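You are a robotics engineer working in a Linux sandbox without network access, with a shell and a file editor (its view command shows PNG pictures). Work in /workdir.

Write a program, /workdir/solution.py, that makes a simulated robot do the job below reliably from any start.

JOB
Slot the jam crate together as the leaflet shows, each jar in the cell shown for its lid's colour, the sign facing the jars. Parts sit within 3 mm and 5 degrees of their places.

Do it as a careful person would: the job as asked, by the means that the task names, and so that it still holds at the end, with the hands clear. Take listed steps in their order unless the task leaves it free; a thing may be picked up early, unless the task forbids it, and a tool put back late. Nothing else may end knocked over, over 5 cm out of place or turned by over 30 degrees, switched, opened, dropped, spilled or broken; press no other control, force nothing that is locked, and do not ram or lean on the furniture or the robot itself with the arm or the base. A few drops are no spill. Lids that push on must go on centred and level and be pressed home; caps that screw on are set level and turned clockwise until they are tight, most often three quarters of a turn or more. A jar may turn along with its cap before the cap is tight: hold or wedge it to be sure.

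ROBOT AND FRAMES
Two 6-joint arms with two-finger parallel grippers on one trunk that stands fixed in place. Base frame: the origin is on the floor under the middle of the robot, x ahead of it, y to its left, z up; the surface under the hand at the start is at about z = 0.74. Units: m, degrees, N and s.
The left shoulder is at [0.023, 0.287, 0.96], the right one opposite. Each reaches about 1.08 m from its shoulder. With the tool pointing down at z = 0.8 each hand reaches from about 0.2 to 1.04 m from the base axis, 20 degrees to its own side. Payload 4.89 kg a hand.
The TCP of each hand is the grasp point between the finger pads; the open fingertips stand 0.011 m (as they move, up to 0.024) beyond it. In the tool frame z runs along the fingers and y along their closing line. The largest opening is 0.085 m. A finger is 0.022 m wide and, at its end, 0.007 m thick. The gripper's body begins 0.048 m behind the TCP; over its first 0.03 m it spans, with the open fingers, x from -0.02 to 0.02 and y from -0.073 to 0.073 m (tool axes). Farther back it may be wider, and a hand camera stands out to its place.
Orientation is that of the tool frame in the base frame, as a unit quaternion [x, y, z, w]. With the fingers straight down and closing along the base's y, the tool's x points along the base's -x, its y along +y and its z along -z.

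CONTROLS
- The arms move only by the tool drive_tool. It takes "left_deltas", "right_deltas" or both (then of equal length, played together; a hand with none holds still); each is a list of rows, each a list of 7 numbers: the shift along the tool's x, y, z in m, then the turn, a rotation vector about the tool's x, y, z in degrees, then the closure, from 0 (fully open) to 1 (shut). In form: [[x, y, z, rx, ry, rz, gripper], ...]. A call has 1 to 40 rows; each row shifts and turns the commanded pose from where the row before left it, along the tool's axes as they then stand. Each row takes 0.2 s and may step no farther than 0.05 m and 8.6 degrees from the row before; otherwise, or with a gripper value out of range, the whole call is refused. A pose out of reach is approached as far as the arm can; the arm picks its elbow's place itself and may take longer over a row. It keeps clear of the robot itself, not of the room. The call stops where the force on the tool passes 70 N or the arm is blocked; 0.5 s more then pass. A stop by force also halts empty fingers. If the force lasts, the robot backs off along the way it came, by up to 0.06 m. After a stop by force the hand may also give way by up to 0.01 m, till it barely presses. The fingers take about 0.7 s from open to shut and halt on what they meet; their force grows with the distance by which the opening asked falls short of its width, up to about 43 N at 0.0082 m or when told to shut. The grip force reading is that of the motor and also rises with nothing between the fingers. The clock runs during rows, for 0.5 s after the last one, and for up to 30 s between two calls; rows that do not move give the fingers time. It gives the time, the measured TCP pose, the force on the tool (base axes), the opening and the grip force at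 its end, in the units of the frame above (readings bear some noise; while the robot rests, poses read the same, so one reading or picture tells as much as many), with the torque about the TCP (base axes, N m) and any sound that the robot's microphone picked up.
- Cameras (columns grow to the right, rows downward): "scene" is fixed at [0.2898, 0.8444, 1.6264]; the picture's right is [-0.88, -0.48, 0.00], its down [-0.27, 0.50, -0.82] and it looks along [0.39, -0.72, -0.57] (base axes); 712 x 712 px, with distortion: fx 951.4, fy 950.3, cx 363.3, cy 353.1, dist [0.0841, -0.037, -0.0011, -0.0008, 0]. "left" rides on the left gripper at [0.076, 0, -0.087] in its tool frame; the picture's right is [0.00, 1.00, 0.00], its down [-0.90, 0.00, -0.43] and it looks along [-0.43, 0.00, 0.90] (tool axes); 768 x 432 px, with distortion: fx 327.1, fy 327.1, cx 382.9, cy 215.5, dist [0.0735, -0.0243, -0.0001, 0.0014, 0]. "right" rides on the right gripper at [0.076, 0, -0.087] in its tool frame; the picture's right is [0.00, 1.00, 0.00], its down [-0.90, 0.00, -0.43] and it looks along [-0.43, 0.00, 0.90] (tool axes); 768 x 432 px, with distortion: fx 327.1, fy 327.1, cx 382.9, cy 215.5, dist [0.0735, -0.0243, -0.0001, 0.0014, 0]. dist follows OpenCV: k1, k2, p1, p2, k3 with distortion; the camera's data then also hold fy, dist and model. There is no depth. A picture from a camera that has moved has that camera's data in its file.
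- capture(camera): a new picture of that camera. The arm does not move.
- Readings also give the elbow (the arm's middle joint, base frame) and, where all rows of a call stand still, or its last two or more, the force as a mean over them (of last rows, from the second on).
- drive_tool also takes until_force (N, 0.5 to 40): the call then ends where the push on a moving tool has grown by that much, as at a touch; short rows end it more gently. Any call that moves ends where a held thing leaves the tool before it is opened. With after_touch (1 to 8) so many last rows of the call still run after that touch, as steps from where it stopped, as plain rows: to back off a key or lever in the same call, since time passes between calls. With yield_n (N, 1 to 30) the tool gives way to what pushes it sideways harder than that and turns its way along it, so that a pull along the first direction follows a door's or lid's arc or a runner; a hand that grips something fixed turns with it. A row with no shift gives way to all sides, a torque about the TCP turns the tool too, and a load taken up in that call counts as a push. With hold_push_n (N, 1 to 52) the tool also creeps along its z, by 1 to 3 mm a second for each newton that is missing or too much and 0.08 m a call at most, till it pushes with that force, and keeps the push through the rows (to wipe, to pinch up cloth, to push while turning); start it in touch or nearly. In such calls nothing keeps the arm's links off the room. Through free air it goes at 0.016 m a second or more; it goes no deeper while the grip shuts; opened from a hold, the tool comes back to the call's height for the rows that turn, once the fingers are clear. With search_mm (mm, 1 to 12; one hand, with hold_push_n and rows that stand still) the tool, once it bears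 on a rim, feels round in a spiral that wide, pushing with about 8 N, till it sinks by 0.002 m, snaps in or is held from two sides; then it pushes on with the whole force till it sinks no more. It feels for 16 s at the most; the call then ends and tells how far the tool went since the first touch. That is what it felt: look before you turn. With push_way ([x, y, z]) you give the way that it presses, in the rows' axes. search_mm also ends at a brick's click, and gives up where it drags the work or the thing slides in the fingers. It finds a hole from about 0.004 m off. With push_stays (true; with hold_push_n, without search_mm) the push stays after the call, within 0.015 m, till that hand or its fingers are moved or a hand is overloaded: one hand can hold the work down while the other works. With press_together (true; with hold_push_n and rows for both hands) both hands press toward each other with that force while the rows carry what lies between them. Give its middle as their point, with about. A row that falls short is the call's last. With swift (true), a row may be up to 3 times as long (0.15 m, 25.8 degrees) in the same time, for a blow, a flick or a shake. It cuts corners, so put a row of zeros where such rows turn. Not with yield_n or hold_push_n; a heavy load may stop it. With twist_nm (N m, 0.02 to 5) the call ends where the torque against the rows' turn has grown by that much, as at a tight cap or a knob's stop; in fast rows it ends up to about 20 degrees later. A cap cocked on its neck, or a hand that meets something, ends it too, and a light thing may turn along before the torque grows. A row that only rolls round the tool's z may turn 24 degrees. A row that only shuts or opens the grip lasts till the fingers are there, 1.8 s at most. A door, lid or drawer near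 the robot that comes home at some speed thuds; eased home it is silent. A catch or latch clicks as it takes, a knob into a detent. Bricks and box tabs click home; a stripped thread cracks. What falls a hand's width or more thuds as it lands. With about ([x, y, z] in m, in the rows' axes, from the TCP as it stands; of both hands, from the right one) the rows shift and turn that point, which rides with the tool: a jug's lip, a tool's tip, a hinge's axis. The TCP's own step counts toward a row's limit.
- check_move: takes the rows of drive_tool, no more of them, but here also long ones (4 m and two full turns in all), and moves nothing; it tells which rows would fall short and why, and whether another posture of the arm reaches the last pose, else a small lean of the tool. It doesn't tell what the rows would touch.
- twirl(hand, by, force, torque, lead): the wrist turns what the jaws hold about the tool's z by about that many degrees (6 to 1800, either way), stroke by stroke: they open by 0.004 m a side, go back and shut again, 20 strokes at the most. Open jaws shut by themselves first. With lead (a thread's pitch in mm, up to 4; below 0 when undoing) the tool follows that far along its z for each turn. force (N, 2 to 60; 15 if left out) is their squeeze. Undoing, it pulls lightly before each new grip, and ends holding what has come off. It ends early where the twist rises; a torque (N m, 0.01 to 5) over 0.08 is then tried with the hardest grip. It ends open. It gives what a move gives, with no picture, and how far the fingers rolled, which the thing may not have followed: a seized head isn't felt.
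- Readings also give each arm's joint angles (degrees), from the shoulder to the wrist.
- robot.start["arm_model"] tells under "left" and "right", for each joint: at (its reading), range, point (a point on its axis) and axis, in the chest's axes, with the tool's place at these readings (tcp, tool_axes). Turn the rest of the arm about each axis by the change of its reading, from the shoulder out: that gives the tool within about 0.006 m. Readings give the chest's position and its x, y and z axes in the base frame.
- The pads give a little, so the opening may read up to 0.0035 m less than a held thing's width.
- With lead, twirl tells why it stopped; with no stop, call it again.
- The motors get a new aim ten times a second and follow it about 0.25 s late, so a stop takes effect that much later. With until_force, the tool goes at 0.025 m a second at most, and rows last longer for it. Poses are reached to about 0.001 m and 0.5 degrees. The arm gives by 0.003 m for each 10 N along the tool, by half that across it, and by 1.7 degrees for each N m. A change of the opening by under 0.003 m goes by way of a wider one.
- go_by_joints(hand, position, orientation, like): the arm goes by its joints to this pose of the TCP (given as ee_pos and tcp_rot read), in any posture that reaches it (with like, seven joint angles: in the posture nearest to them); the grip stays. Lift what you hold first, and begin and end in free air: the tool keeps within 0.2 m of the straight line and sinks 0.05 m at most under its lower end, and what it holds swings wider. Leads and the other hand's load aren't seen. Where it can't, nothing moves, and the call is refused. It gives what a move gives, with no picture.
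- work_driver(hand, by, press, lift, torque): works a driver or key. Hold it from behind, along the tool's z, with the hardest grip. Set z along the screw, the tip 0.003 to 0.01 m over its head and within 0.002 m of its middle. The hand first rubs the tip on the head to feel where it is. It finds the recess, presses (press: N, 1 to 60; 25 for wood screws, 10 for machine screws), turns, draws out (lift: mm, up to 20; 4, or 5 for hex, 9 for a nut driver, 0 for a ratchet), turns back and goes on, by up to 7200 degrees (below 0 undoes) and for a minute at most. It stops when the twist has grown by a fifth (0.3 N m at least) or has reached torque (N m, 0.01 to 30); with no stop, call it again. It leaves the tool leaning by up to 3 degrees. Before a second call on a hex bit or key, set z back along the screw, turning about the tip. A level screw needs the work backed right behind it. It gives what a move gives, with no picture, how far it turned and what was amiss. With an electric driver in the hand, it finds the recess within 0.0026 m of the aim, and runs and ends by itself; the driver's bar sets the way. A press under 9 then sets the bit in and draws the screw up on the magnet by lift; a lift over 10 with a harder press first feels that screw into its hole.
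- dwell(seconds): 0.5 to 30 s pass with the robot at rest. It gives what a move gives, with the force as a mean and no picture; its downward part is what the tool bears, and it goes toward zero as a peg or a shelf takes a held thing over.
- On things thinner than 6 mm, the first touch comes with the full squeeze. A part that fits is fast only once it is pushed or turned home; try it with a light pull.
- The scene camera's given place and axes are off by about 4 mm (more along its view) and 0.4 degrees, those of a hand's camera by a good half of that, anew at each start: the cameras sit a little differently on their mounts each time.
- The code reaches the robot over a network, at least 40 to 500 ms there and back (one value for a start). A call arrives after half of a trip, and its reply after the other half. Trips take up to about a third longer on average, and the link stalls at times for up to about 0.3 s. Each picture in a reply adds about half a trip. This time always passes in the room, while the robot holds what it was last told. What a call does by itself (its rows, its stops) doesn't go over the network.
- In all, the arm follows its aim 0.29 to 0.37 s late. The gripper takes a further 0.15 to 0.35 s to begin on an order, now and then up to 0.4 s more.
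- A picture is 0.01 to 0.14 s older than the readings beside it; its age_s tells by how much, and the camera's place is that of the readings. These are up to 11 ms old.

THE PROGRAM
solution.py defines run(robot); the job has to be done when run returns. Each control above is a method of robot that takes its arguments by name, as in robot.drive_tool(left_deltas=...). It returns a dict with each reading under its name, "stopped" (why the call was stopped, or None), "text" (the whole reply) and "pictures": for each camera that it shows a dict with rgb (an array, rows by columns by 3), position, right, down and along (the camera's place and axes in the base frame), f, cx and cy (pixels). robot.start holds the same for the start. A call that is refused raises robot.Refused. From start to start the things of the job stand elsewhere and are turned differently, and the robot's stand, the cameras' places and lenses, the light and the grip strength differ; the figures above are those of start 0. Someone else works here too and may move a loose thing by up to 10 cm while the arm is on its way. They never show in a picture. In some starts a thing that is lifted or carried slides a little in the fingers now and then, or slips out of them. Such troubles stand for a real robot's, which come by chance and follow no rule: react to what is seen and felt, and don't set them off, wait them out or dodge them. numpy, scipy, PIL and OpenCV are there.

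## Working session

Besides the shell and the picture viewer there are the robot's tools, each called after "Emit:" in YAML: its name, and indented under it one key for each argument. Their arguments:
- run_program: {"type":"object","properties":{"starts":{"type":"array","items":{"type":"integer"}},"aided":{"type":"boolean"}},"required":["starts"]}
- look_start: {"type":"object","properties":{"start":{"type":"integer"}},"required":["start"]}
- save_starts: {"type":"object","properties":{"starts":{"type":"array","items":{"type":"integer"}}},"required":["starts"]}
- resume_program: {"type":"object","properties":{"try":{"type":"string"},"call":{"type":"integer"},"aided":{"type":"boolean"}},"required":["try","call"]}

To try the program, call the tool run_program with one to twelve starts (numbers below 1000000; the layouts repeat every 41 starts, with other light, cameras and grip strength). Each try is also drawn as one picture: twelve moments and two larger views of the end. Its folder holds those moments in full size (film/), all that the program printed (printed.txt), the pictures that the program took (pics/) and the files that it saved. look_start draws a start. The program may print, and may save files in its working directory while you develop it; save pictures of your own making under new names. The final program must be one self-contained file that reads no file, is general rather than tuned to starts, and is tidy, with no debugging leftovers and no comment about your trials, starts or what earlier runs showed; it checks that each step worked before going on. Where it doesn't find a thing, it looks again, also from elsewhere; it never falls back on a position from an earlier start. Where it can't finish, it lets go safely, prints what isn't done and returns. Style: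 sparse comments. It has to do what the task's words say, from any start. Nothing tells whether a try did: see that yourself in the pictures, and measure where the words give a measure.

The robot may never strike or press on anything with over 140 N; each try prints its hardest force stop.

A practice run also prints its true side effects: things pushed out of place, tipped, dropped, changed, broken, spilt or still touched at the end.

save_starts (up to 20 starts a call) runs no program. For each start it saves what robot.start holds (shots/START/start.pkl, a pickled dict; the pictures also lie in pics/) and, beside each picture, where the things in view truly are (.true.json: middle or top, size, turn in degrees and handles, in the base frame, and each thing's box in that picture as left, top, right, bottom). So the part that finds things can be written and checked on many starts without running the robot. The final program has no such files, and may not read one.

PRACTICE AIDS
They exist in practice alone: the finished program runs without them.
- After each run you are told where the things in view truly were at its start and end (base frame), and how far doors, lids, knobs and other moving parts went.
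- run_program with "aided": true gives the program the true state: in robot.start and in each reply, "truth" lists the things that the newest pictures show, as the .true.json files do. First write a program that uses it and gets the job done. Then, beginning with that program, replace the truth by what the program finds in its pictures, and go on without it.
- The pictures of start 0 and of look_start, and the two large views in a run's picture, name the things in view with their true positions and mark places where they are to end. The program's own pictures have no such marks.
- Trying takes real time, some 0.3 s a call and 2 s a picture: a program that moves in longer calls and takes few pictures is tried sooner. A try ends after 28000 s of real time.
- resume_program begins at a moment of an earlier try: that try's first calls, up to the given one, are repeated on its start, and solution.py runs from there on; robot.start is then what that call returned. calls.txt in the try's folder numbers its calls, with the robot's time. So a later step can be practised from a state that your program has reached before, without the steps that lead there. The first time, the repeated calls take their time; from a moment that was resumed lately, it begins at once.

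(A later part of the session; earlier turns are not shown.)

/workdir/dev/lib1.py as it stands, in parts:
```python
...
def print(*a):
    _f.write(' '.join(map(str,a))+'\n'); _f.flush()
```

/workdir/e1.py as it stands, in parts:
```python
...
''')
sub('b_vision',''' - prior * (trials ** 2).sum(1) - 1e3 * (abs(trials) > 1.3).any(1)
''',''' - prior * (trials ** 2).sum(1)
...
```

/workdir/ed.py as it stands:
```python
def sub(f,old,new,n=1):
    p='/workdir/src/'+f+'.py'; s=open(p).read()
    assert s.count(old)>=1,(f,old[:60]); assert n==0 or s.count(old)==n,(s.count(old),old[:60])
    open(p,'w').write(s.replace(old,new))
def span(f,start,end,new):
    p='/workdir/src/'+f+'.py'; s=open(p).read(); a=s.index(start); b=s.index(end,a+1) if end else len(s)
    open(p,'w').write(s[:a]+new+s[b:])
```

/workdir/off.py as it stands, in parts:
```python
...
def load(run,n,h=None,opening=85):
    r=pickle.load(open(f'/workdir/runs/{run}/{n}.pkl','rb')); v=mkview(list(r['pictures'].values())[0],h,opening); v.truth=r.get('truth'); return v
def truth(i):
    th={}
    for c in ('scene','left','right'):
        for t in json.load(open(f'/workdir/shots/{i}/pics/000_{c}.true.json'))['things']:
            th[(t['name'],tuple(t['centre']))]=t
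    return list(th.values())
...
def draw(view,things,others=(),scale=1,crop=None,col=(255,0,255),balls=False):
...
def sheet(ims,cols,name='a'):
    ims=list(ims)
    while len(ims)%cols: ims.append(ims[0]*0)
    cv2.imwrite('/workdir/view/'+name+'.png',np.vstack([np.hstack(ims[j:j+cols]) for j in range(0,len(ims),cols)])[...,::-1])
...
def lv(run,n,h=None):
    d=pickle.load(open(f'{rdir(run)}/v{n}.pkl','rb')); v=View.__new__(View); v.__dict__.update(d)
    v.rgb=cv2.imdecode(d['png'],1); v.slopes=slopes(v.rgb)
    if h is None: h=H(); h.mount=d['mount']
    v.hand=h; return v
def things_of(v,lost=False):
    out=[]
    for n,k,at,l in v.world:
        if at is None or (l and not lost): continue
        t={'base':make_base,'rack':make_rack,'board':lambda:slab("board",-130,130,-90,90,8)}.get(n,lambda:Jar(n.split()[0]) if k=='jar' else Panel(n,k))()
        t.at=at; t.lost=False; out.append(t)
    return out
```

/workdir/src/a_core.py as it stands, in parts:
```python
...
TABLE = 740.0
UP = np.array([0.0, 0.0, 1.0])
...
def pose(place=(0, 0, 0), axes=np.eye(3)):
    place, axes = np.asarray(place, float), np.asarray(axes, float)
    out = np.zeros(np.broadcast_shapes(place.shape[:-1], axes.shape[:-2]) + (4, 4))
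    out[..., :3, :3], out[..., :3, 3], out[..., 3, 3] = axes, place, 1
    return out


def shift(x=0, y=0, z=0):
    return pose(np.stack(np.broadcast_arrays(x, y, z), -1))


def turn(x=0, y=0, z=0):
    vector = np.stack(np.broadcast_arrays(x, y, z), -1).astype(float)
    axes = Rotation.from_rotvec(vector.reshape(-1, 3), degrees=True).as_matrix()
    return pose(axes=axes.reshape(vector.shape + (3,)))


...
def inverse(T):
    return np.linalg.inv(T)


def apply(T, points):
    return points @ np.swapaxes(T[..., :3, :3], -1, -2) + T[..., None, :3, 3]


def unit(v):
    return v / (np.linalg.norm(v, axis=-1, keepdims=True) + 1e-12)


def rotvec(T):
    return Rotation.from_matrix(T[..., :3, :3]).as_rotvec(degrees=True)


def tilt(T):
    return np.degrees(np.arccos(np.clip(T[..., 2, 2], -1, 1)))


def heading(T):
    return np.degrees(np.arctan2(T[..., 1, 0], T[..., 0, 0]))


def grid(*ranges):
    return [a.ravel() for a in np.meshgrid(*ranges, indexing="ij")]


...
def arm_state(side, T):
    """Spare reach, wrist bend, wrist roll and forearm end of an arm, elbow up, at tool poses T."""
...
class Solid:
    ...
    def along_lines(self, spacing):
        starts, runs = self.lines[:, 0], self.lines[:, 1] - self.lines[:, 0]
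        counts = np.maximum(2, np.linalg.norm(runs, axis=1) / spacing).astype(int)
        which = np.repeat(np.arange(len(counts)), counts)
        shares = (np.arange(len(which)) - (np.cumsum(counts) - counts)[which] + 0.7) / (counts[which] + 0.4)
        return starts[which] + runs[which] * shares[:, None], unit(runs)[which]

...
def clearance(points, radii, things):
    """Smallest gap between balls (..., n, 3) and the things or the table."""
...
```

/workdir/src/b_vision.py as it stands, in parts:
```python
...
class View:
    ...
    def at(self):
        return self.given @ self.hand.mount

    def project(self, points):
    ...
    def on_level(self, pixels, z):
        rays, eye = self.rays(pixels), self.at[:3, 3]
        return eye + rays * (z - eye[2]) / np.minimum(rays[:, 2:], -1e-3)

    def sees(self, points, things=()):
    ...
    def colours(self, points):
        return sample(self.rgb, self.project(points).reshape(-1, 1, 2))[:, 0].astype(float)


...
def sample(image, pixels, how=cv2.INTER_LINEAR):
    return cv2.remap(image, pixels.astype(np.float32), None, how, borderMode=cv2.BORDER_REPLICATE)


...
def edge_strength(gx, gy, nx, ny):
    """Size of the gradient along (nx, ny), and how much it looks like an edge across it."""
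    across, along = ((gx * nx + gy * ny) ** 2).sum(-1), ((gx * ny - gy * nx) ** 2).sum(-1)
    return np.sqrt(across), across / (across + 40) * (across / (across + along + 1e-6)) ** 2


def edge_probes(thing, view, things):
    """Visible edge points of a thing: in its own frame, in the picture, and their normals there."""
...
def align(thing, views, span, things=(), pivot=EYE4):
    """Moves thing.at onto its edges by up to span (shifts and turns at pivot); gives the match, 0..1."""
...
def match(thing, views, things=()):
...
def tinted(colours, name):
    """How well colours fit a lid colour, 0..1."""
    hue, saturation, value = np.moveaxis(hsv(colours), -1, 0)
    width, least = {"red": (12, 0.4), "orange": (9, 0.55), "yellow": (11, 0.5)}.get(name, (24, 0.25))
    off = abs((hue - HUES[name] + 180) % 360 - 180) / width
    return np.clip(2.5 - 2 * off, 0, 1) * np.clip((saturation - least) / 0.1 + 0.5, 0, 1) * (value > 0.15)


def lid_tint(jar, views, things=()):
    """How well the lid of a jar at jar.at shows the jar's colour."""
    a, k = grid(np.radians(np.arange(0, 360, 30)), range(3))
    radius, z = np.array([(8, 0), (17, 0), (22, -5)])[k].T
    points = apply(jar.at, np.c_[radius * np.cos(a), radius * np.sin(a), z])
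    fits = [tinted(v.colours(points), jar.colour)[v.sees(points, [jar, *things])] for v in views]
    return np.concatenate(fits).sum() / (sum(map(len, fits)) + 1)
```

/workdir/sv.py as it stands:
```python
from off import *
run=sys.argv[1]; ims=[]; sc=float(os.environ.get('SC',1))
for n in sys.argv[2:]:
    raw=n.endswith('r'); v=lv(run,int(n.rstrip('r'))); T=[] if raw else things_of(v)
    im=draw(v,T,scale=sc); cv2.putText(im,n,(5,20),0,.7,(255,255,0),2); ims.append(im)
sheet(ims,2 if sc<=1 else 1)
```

```bash
cd /workdir; python sv.py 011_start9 48 49 50r 52r; cp view/a.png view/b.png; python sv.py 011_start6 18r 19r 20r 22r; grep -n "v2[0-3]\|watch" runs/011_start3/log.txt | head -5; python - <<'EOF'
from off import *
for n in (19,21,23):
    v=lv('011_start3',n); print([ (h[0][:3,3],rotvec(h[0]),arm_state(s,h[0])[:3]) for h,s in zip(v.hands,('left','right'))])
EOF
```

```text
10:  34   97.5   watch left hand <[646.7  12.6 792. ] [ 0.   0.  86.3]>
23:  48  131.7       sight base [v20] q0.76 [-0.2 -0.   0. ] [ 0.   0.  -0.1] @ [745.8   7.3 752. ] tilt 0.0
24:  48  131.7       measure base [v20] q0.76 [-0.  0.  0.] [ 0.  0. -0.] @ [745.8   7.3 752. ] tilt 0.0
25:  49  131.7       side_view base [v21] q0.74 [-0.9  0.6  1.2] [0.  0.  0.5] @ [744.9   8.  753.2] tilt 0.0
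26:  49  131.7       check_hold end [v20,v21] q0.71 [ 0.  0. -0.] [ 0.  -0.1  0. ] @ [659.2  14.3 808.7] tilt 0.2
[(array([660.7,  13.7, 823.8]), array([ 122.93, -131.02,    0.36]), (np.float64(195.8629377632235), np.float64(89.59316342391422), np.float64(109.63939116324443))), (array([406.1,   8.7, 963.8]), array([-92.18, 130.87,  -0.33]), (np.float64(159.6845034984043), np.float64(91.01230259810208), np.float64(-33.028161770098045)))]
[(array([659.4,  14.8, 797.5]), array([ 122.37, -131.54,    0.36]), (np.float64(201.49324431468426), np.float64(89.59286700582093), np.float64(109.11323468035181))), (array([406.1,   8.7, 963.8]), array([-92.18, 130.87,  -0.33]), (np.float64(159.6845034984043), np.float64(91.01230259810208), np.float64(-33.028161770098045)))]
[(array([647.1,  16.2, 836. ]), array([ 122.45, -131.62,    0.36]), (np.float64(206.43121542232802), np.float64(89.69839589869689), np.float64(109.44223210416368))), (array([406.1,   8.7, 963.8]), array([-92.18, 130.87,  -0.33]), (np.float64(159.6845034984043), np.float64(91.01230259810208), np.float64(-33.028161770098045)))]
```

View /workdir/view/b.png

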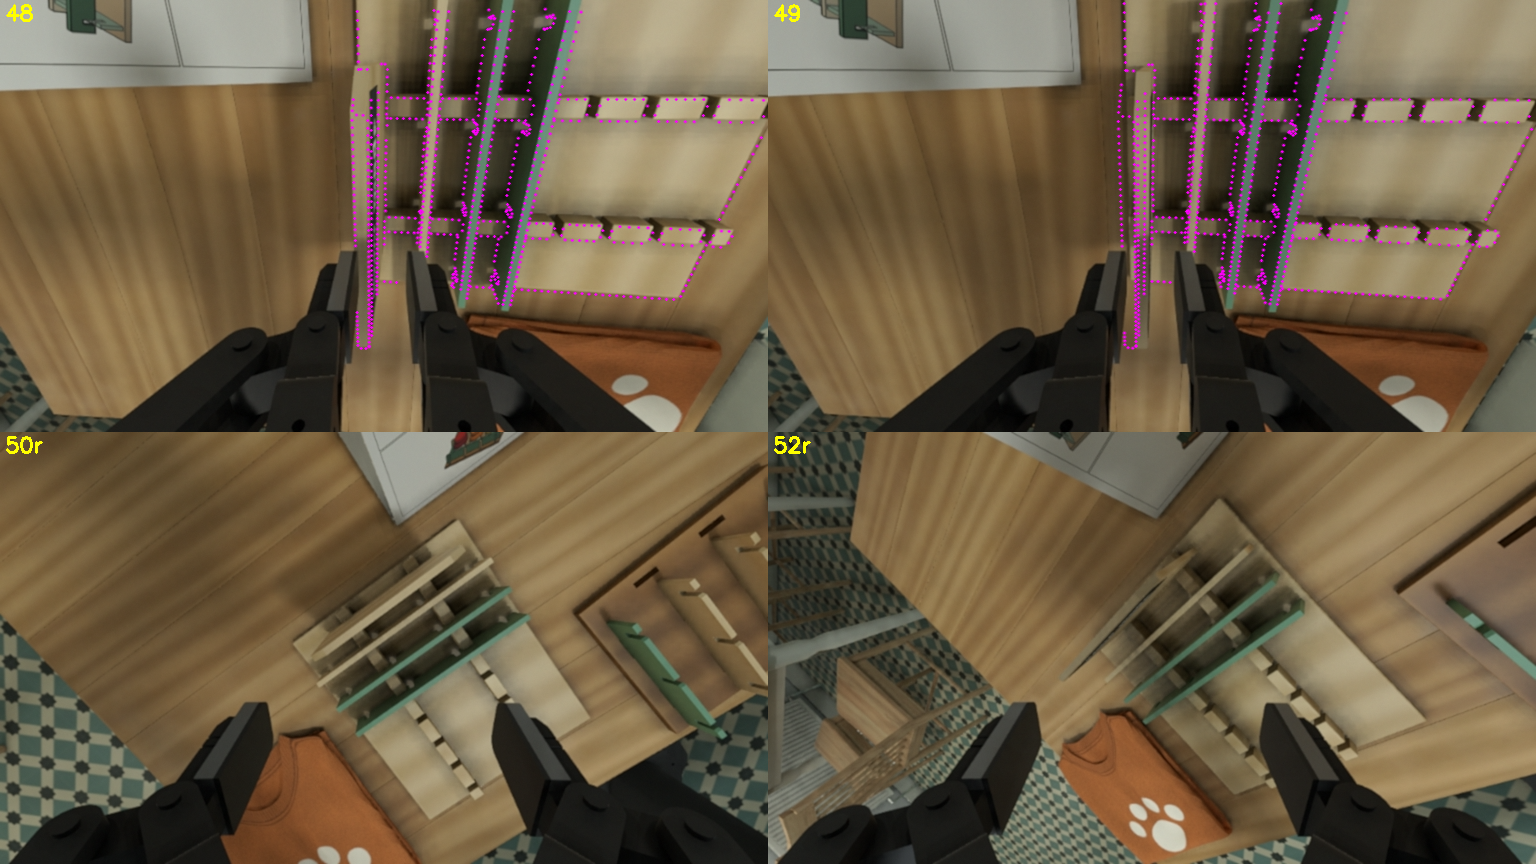

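View /workdir/view/a.png

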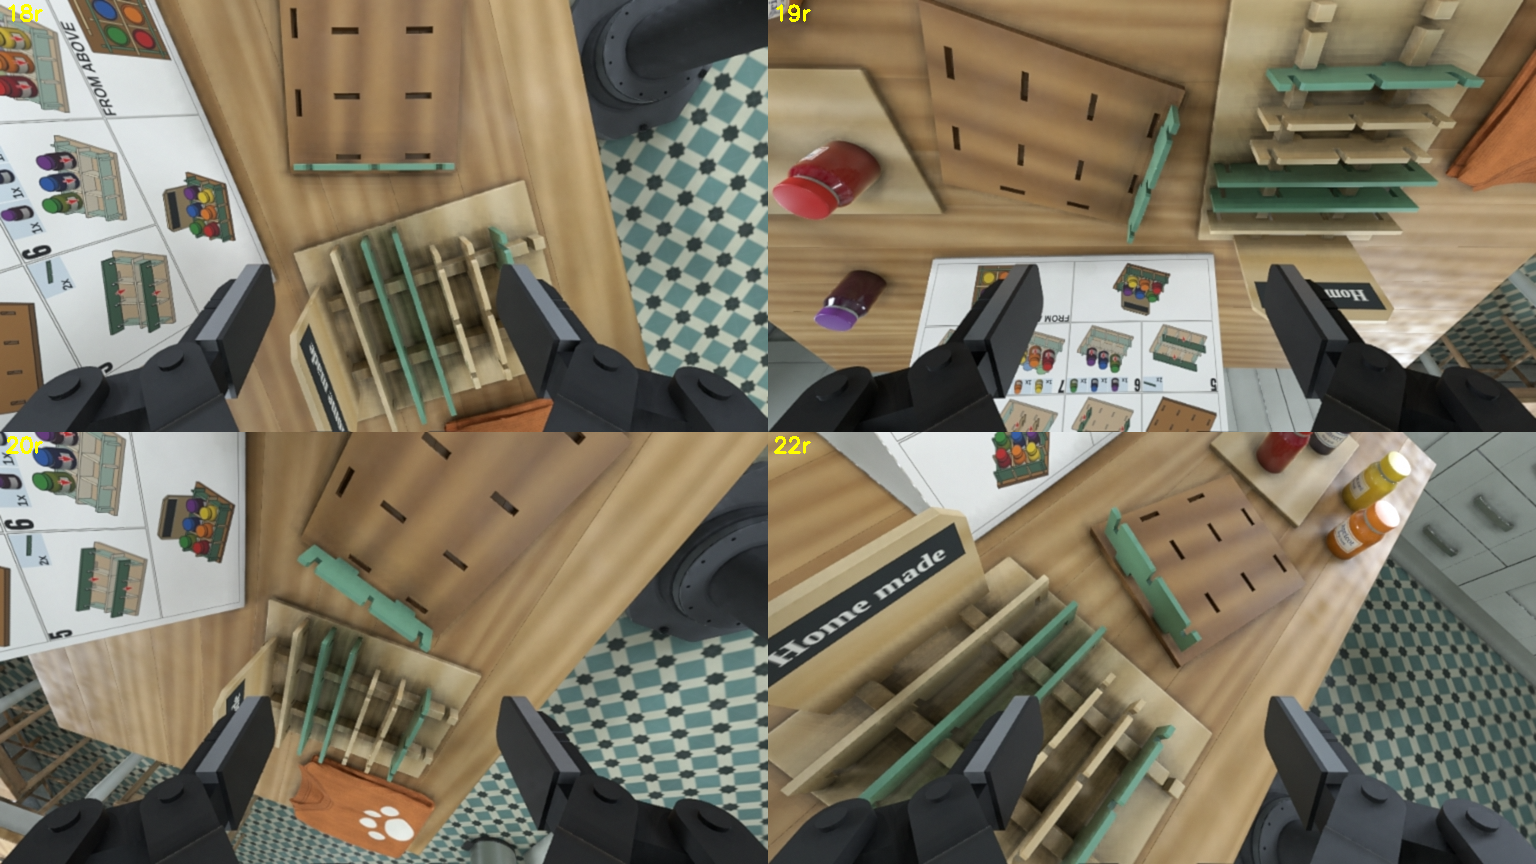

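View /workdir/runs/011_start3/film.png

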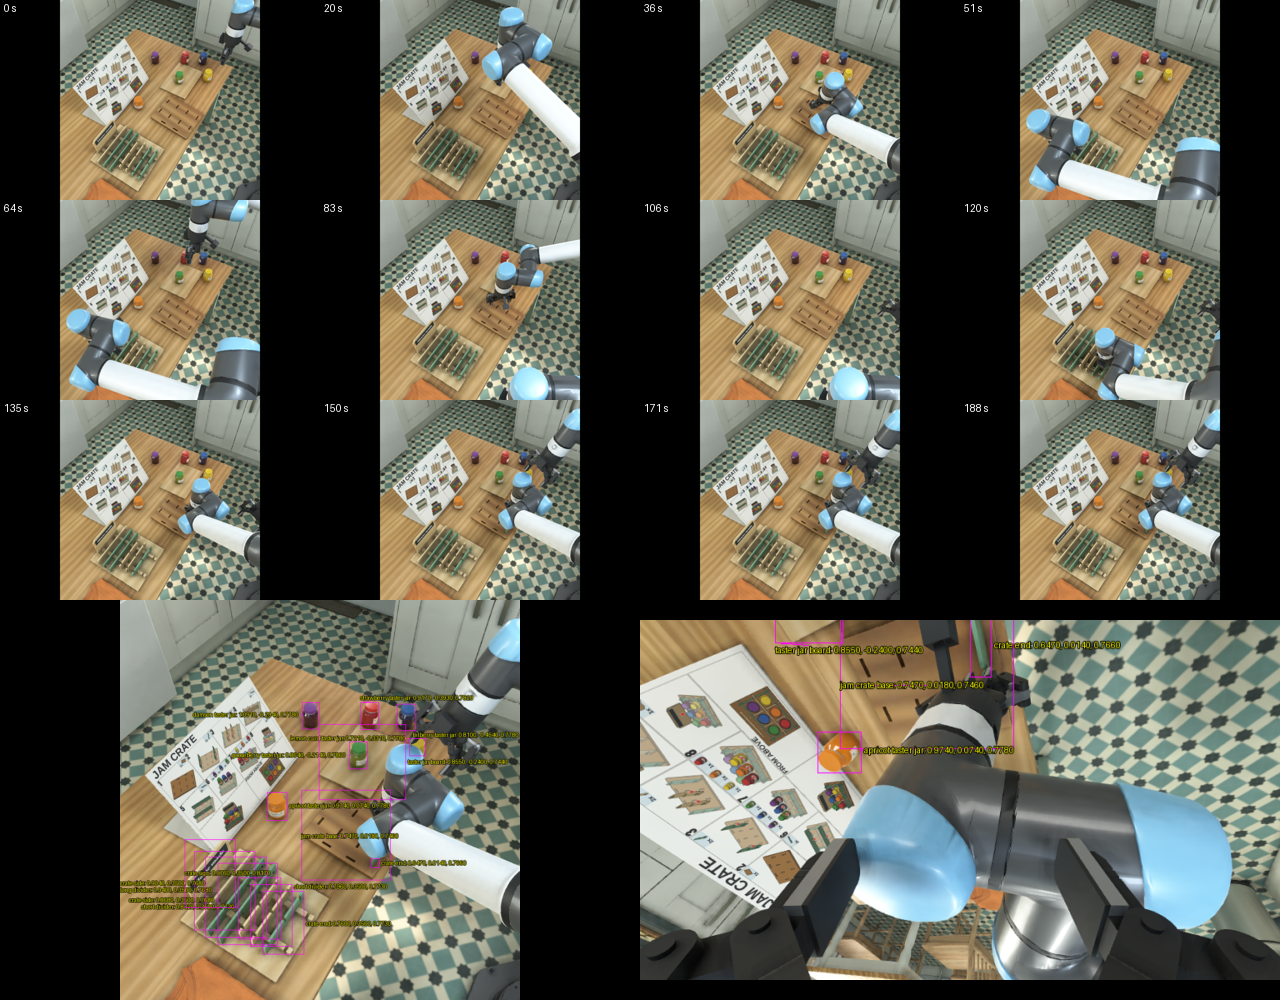

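```bash
cd /workdir; for s in 3 8 9; do echo == $s; grep -n -i -B2 -A2 "left the\|slip\|lost\|drop" runs/008_start$s/log.txt | cut -c1-230 | head -24; done; python - <<'EOF'
from off import *
for s in (8,9):
  for i in (0,1):
    v=load(f'008_start{s}',f'D{i}a')
    print(s,i,[(t['name'],t['centre'],t.get('yaw'),t.get('tilt')) for t in v.truth if 'crate' in t['name'] or 'divider' in t['name']][:9])
print(v.truth[0])
EOF
```

```text
== 3
8-   extra 309.4 {'stopped in row 14 (right hand)': "the force on the tool changed by as much as was asked; the commanded pose now lies on the row's line, as far along as the tool got"}
9-J3 leg 0 2.3 [-75.0, -30.0, 140.0] tilt 0 w 0.0
10:J3 DROP [0.884, -0.464, 0.778] 0 [ 0.8089 -0.4333  0.9177]
== 8
1-P0 leg 0 2.5 [-1.0, 0.0, 36.0] tilt 0 w 0.006
2:   extra 51.5 {'stopped in row 6 (left hand)': 'the held thing left the tool; the commanded pose is now the measured one'}
3-P0 leg 6 15.4 [119.0, 1.0, 76.0] tilt 0 w 0.0003
4:P0 DROP [0.725, 0.241, 0.773] 0 [0.7248 0.1227 0.8487]
5-P1 leg 0 2.9 [-1.0, -0.0, 14.0] tilt 0 w 0.006
6:   extra 76.9 {'stopped in row 6 (left hand)': 'the held thing left the tool; the commanded pose is now the measured one'}
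7-P1 leg 2 7.7 [83.0, -4.0, 76.0] tilt 8 w 0.0001
8:P1 DROP [0.756, 0.183, 0.772] 8 [0.7598 0.1    0.8475]
9-P2 leg 0 2.5 [-1.0, 0.0, 15.0] tilt 0 w 0.0061
10-   extra 134.6 {'stopped in row 16 (left hand)': "the force on the tool changed by as much as was asked; the commanded pose now lies on the row's line, as far along as the tool got"}
== 9
1-P0 leg 0 2.4 [-1.0, -0.0, 13.0] tilt 0 w 0.006
2:   extra 47.5 {'stopped in row 6 (left hand)': 'the held thing left the tool; the commanded pose is now the measured one'}
3-P0 leg 5 13.0 [-55.0, 0.0, 76.0] tilt 4 w 0.0001
4:P0 DROP [0.725, 0.196, 0.772] 4 [0.7246 0.251  0.848 ]
5-P1 leg 0 2.6 [1.0, 0.0, 14.0] tilt 0 w 0.006
6:   extra 97.4 {'stopped in row 7 (left hand)': 'the held thing left the tool; the commanded pose is now the measured one'}
7-P1 leg 13 33.7 [-55.0, -38.0, 77.0] tilt 6 w 0.0
8:P1 DROP [0.722, 0.195, 0.772] 6 [0.7602 0.2499 0.8488]
9-P2 leg 0 2.6 [1.0, 0.0, 14.0] tilt 0 w 0.006
10-   extra 152.5 {'stopped in row 16 (left hand)': "the force on the tool changed by as much as was asked; the commanded pose now lies on the row's line, as far along as the tool got"}
8 0 [('jam crate base', [0.883, 0.015, 0.746], -89.0, 0), ('crate end', [0.725, 0.241, 0.773], -87.0, 0), ('short divider', [0.796, 0.3, 0.773], -90.0, 0), ('short divider', [0.832, 0.3, 0.773], -90.0, 0), ('crate end', [0.76, 0.3, 0.773], -90.0, 0), ('crate side', [0.868, 0.3, 0.768], -90.0, 0), ('long divider', [0.94, 0.3, 0.768], -90.0, 0), ('crate side', [0.904, 0.3, 0.768], -90.0, 0), ('crate sign', [0.976, 0.3, 0.817], -90.0, 0)]
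8 1 [('jam crate base', [0.883, 0.015, 0.746], -89.0, 0), ('crate end', [0.725, 0.241, 0.773], -87.0, 0), ('short divider', [0.796, 0.3, 0.773], -90.0, 0), ('short divider', [0.832, 0.3, 0.773], -90.0, 0), ('crate end', [0.756, 0.183, 0.772], -89.0, 8), ('crate side', [0.868, 0.3, 0.768], -90.0, 0), ('long divider', [0.94, 0.3, 0.768], -90.0, 0), ('crate side', [0.904, 0.3, 0.768], -90.0, 0), ('crate sign', [0.976, 0.3, 0.817], -90.0, 0)]
9 0 [('jam crate base', [0.74, 0.002, 0.746], -84.0, 0), ('crate end', [0.725, 0.196, 0.772], -89.0, 4), ('short divider', [0.796, 0.3, 0.773], -90.0, 0), ('short divider', [0.832, 0.3, 0.773], -90.0, 0), ('crate end', [0.76, 0.3, 0.773], -90.0, 0), ('crate side', [0.868, 0.3, 0.768], -90.0, 0), ('long divider', [0.94, 0.3, 0.768], -90.0, 0), ('crate side', [0.904, 0.3, 0.768], -90.0, 0), ('crate sign', [0.976, 0.3, 0.817], -90.0, 0)]
9 1 [('jam crate base', [0.74, 0.002, 0.746], -84.0, 0), ('crate end', [0.722, 0.195, 0.772], -91.0, 6), ('short divider', [0.796, 0.3, 0.773], -90.0, 0), ('short divider', [0.832, 0.3, 0.773], -90.0, 0), ('crate end', [0.75, 0.178, 0.766], -91.0, 69), ('crate side', [0.868, 0.3, 0.768], -90.0, 0), ('long divider', [0.94, 0.3, 0.768], -90.0, 0), ('crate side', [0.904, 0.3, 0.768], -90.0, 0), ('crate sign', [0.976, 0.3, 0.817], -90.0, 0)]
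{'name': 'jam crate base', 'centre': [0.74, 0.002, 0.746], 'size': [0.236, 0.193, 0.012], 'yaw': -84.0, 'tilt': 0, 'foot_top_z': [0.74, 0.752]}
```

```bash
cd /workdir; cat > src/b_wsearch.py <<'EOF'


# ---------------------------------------------------------------- finding a part in any pose

class Clues:
    """The edges in a view, by direction, that none of the known things accounts for."""

    def __init__(self, view, things):
        self.view = view
        known = np.zeros((12, *view.rgb.shape[:2]), np.uint8)
        for thing in things:
            _, pixels, normals = edge_probes(thing, view, things)
            for k in (5, 6, 7):
                known[((self.direction(normals) + k) % 12, *np.rint(pixels.T[::-1]).astype(int))] = 1
        hidden = np.ones(known.shape[1:], np.uint8)
        hidden[2:-2, 2:-2] = 0
        for centre, radius in zip(*view.fingers):
            size = radius * view.focal[0] / np.linalg.norm(centre - view.at[:3, 3])
            cv2.circle(hidden, tuple(map(int, view.project(centre[None])[0])), int(size) + 3, 1, -1)
        self.maps = np.zeros(known.shape, np.float32)
        for k, a in enumerate(np.radians(np.arange(0, 180, 15))):
            edges = cv2.dilate(edge_strength(*view.slopes, -np.sin(a), np.cos(a))[1], np.ones((3, 3)))
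            fresh = (cv2.dilate(known[k], np.ones((7, 7))) | hidden) == 0
            self.maps[k] = fresh * (edges - 0.12 - 0.6 * cv2.GaussianBlur(edges, (0, 0), 12))

    @staticmethod
    def direction(steps):
        return np.rint(np.arctan2(steps[..., 1], steps[..., 0]) * 12 / np.pi).astype(int) % 12

    def support(self, points, tangents):
        pixels = self.view.project(points)
        u, v = np.moveaxis(np.rint(pixels).astype(int).clip(0, np.array(self.maps.shape[:0:-1]) - 1), -1, 0)
        return self.maps[self.direction(self.view.project(points + tangents) - pixels), v, u].mean(-1)

    def segments(self):
        rgb = self.view.rgb.astype(float)
        layers = rgb.mean(2), (128 + 1.5 * (rgb[..., 1] - rgb[..., 0])).clip(0, 255)
        found = [cv2.createLineSegmentDetector().detect(layer.astype(np.uint8))[0] for layer in layers]
        ends = np.concatenate([np.zeros((0, 1, 4))] + [f for f in found if f is not None]).reshape(-1, 2, 2)
        return ends[np.linalg.norm(ends[:, 0] - ends[:, 1], axis=1) > 22]


def lines_in_space(clues, place, count):
    """Middles and directions of straight edges near place that all the views agree on."""
    height, slope = grid(np.arange(TABLE + 2, TABLE + 150, 2.5), np.arange(-0.6, 0.61, 0.08))
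    shares, found, kept = np.linspace(-0.45, 0.45, 8)[:, None], [], []
    for clue in clues:
        eye = clue.view.at[:3, 3]
        for ends in clue.segments():
            level = clue.view.on_level(ends, TABLE + 30)
            length, run = np.linalg.norm(level[1] - level[0]), (level[1] - level[0])[None]
            if (np.linalg.norm(level.mean(0)[:2] - place[:2]) > 230 or length > 260
                    or clue.support(level.mean(0) + shares * run, unit(run)) < 0.15):
                continue
            z = height[:, None] + slope[:, None] * [-length / 2, length / 2]
            a, b = np.moveaxis(eye + (level - eye) * ((z - eye[2]) / (TABLE + 30 - eye[2]))[..., None], 1, 0)
            middle, run = (a + b)[:, None] / 2, (b - a)[:, None]
            score = sum(c.support(middle + shares * run, unit(run)) for c in clues) - 0.3 * abs(slope)
            k = np.argmax(score - 9 * (z.min(1) < TABLE - 2))
            found.append((score[k] * np.sqrt(min(length, 100)), middle[k, 0], unit(run[k, 0])))
    for _, middle, way in sorted(found, key=lambda f: -f[0]):
        if all(abs(way @ w) < 0.998 or np.linalg.norm(np.cross(middle - m, w)) > 2.5 for m, w in kept):
            kept.append((middle, way))
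    return kept[:count]


def panel_guesses(panel, views, things, place):
    """Likely poses of a panel, each with its top or bottom edge on a line in space."""
    clues = [Clues(view, things) for view in views]
    points, tangents = panel.along_lines(13.0)
    outline = (points[:, 1] > 2.9) & (abs(tangents[:, 1]) < 0.1)
    points, tangents = points[outline] * [1, 0, 1], tangents[outline]
    roll, along, edge = grid(np.arange(0, 360, 300 / panel.depth), np.arange(15 - panel.half, panel.half - 14, 4), (0, panel.body))
    laid, guesses = turn(x=roll) @ shift(along, 0, edge), []
    for middle, way in lines_in_space(clues, place, 24):
        level = unit(np.cross(UP, way))
        T = pose(middle, np.c_[way, level, np.cross(way, level)]) @ laid
        T = T[apply(T, points[::3])[..., 2].min(1) > TABLE - 5]
        if len(T):
            score = sum(c.support(apply(T, points), tangents @ T[:, :3, :3].swapaxes(1, 2)) for c in clues)
            guesses.append((score.max(), T[score.argmax()]))
    return [T for _, T in sorted(guesses, key=lambda g: -g[0])[:8]]


def jar_guesses(jar, views, place):
    """Likely poses of a jar, standing, leaning or lying, from where its colour shows in all the views."""
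    steps = np.arange(-200, 201, 7)
    cells = np.stack(np.meshgrid(place[0] + steps, place[1] + steps, TABLE + np.arange(7, 170, 7), indexing="ij"), -1)
    fits = np.sort([tinted(v.colours(cells), jar.colour) for v in views], axis=0)[1:].prod(0)
    fits = ndimage.gaussian_filter(fits, 2)
    if fits.max() < 0.1:
        return []
    centre = cells[np.unravel_index(fits.argmax(), fits.shape)]
    leans = [(0, 0)] + [(35, yaw) for yaw in range(0, 360, 45)] + [(90, yaw) for yaw in range(0, 360, 24)]
    return [shift(*centre) @ turn(z=yaw) @ turn(y=lean) @ shift(z=up) for lean, yaw in leans for up in (10, 34)]


def locate(part, views, things, place):
    """Finds a part anywhere near place, however it lies; tells whether it did."""
    if part.kind == "jar":
        guesses, span = jar_guesses(part, views, place), (12, 12, 12, 15, 15, 0)
    else:
        guesses, span = panel_guesses(part, views, things, place), (6, 5, 5, 400 / part.depth, 3, 3)
    pivot, before, fits = shift(z=-part.depth / 2), part.at, [(0, None)]
    for part.at in guesses:
        quality = align(part, views, span, things, pivot)
        if part.kind == "jar":
            quality *= lid_tint(part, views, things)
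        if clearance(apply(part.at, part.skin), 0, things) > -2.8:
            fits.append((quality, part.at))
    quality, part.at = max(fits, key=lambda f: f[0])
    part.lost = quality < (0.3 if part.kind == "jar" else 0.42)
    if part.lost:
        part.at = before
    return not part.lost


def face_sign(sign, views, things):
    """Turns the model of the sign round if the dark band shows on its back."""
    x, z = grid(np.arange(-60, 61, 6), (-17, -45))
    darkness = []
    for y in (-3.2, 3.2):
        band, wood = (apply(sign.at, np.c_[x, 0 * x + y, z - drop]) for drop in (0, 45))
        ratios = [(v.colours(band).sum(1) / (v.colours(wood).sum(1) + 1))[v.sees(band, things) & v.sees(wood, things)]
                  for v in views if unit(apply(inverse(sign.at), v.at[None, :3, 3])[0])[1] * y > 0.6]
        darkness.append((np.concatenate([[], *ratios]) < 0.6) - 0.5)
    if darkness[1].sum() > darkness[0].sum():
        sign.at = sign.at @ turn(z=180)
EOF
python - <<'EOF'
from ed import *
sub('b_vision','''        return sample(self.rgb, self.project(points).reshape(-1, 1, 2))[:, 0].astype(float)
''','''        u, v = np.moveaxis(np.rint(self.project(points)).astype(int).clip(0, np.array(self.rgb.shape[1::-1]) - 1), -1, 0)
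        return self.rgb[v, u].astype(float)
''')
EOF
cat > t10.py <<'EOF'
from off import *
def case(run,ns,name,k=0,show=True):
    V=[lv(run,n) for n in ns]; T=things_of(V[0],True); p=[t for t in T if t.name==name][k]; O=[t for t in T if t is not p]
    place=p.at[:3,3].copy(); t=time.time(); ok=locate(p,V,O,place)
    if name=='sign': face_sign(p,V,O)
    print(run,name,ok,'q%.2f'%match(p,V,O),apply(p.at,np.array([[0,0,-p.depth/2]]))[0],'tilt %.1f'%tilt(p.at),'head %.1f'%heading(p.at),'%.1fs'%(time.time()-t))
    return [draw(v,[p],O) for v in V]
if __name__=='__main__':
    a=case('011_start6',range(18,23),'end'); b=case('011_start9',range(50,55),'sign')
    case('011_start9',range(50,55),'side',1); case('011_start9',range(50,55),'long divider'); case('011_start6',range(18,23),'short divider')
    case('011_start6',range(18,23),'sign'); case('011_start6',range(18,23),'red jar')
    sheet(a[1:3]+b[:2],2)
EOF
python t10.py
```

```text
011_start6 end True q0.70 [815.71  60.   777.77] tilt 0.2 head 162.5 7.1s
011_start9 sign True q0.70 [971.62 300.32 816.96] tilt 2.5 head -89.4 9.6s
011_start9 side True q0.73 [898.45 299.34 768.28] tilt 11.9 head 90.6 8.3s
011_start9 long divider True q0.71 [937.96 300.02 768.24] tilt 1.8 head -89.4 8.1s
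011_start6 short divider True q0.63 [744.47 249.14 773.7 ] tilt 0.4 head -89.8 7.4s
011_start6 sign False q0.39 [925.88 250.42 817.  ] tilt 0.0 head -89.8 11.4s
011_start6 red jar False q0.55 [ 814.18 -273.06  785.8 ] tilt 0.5 head -0.0 0.0s
```

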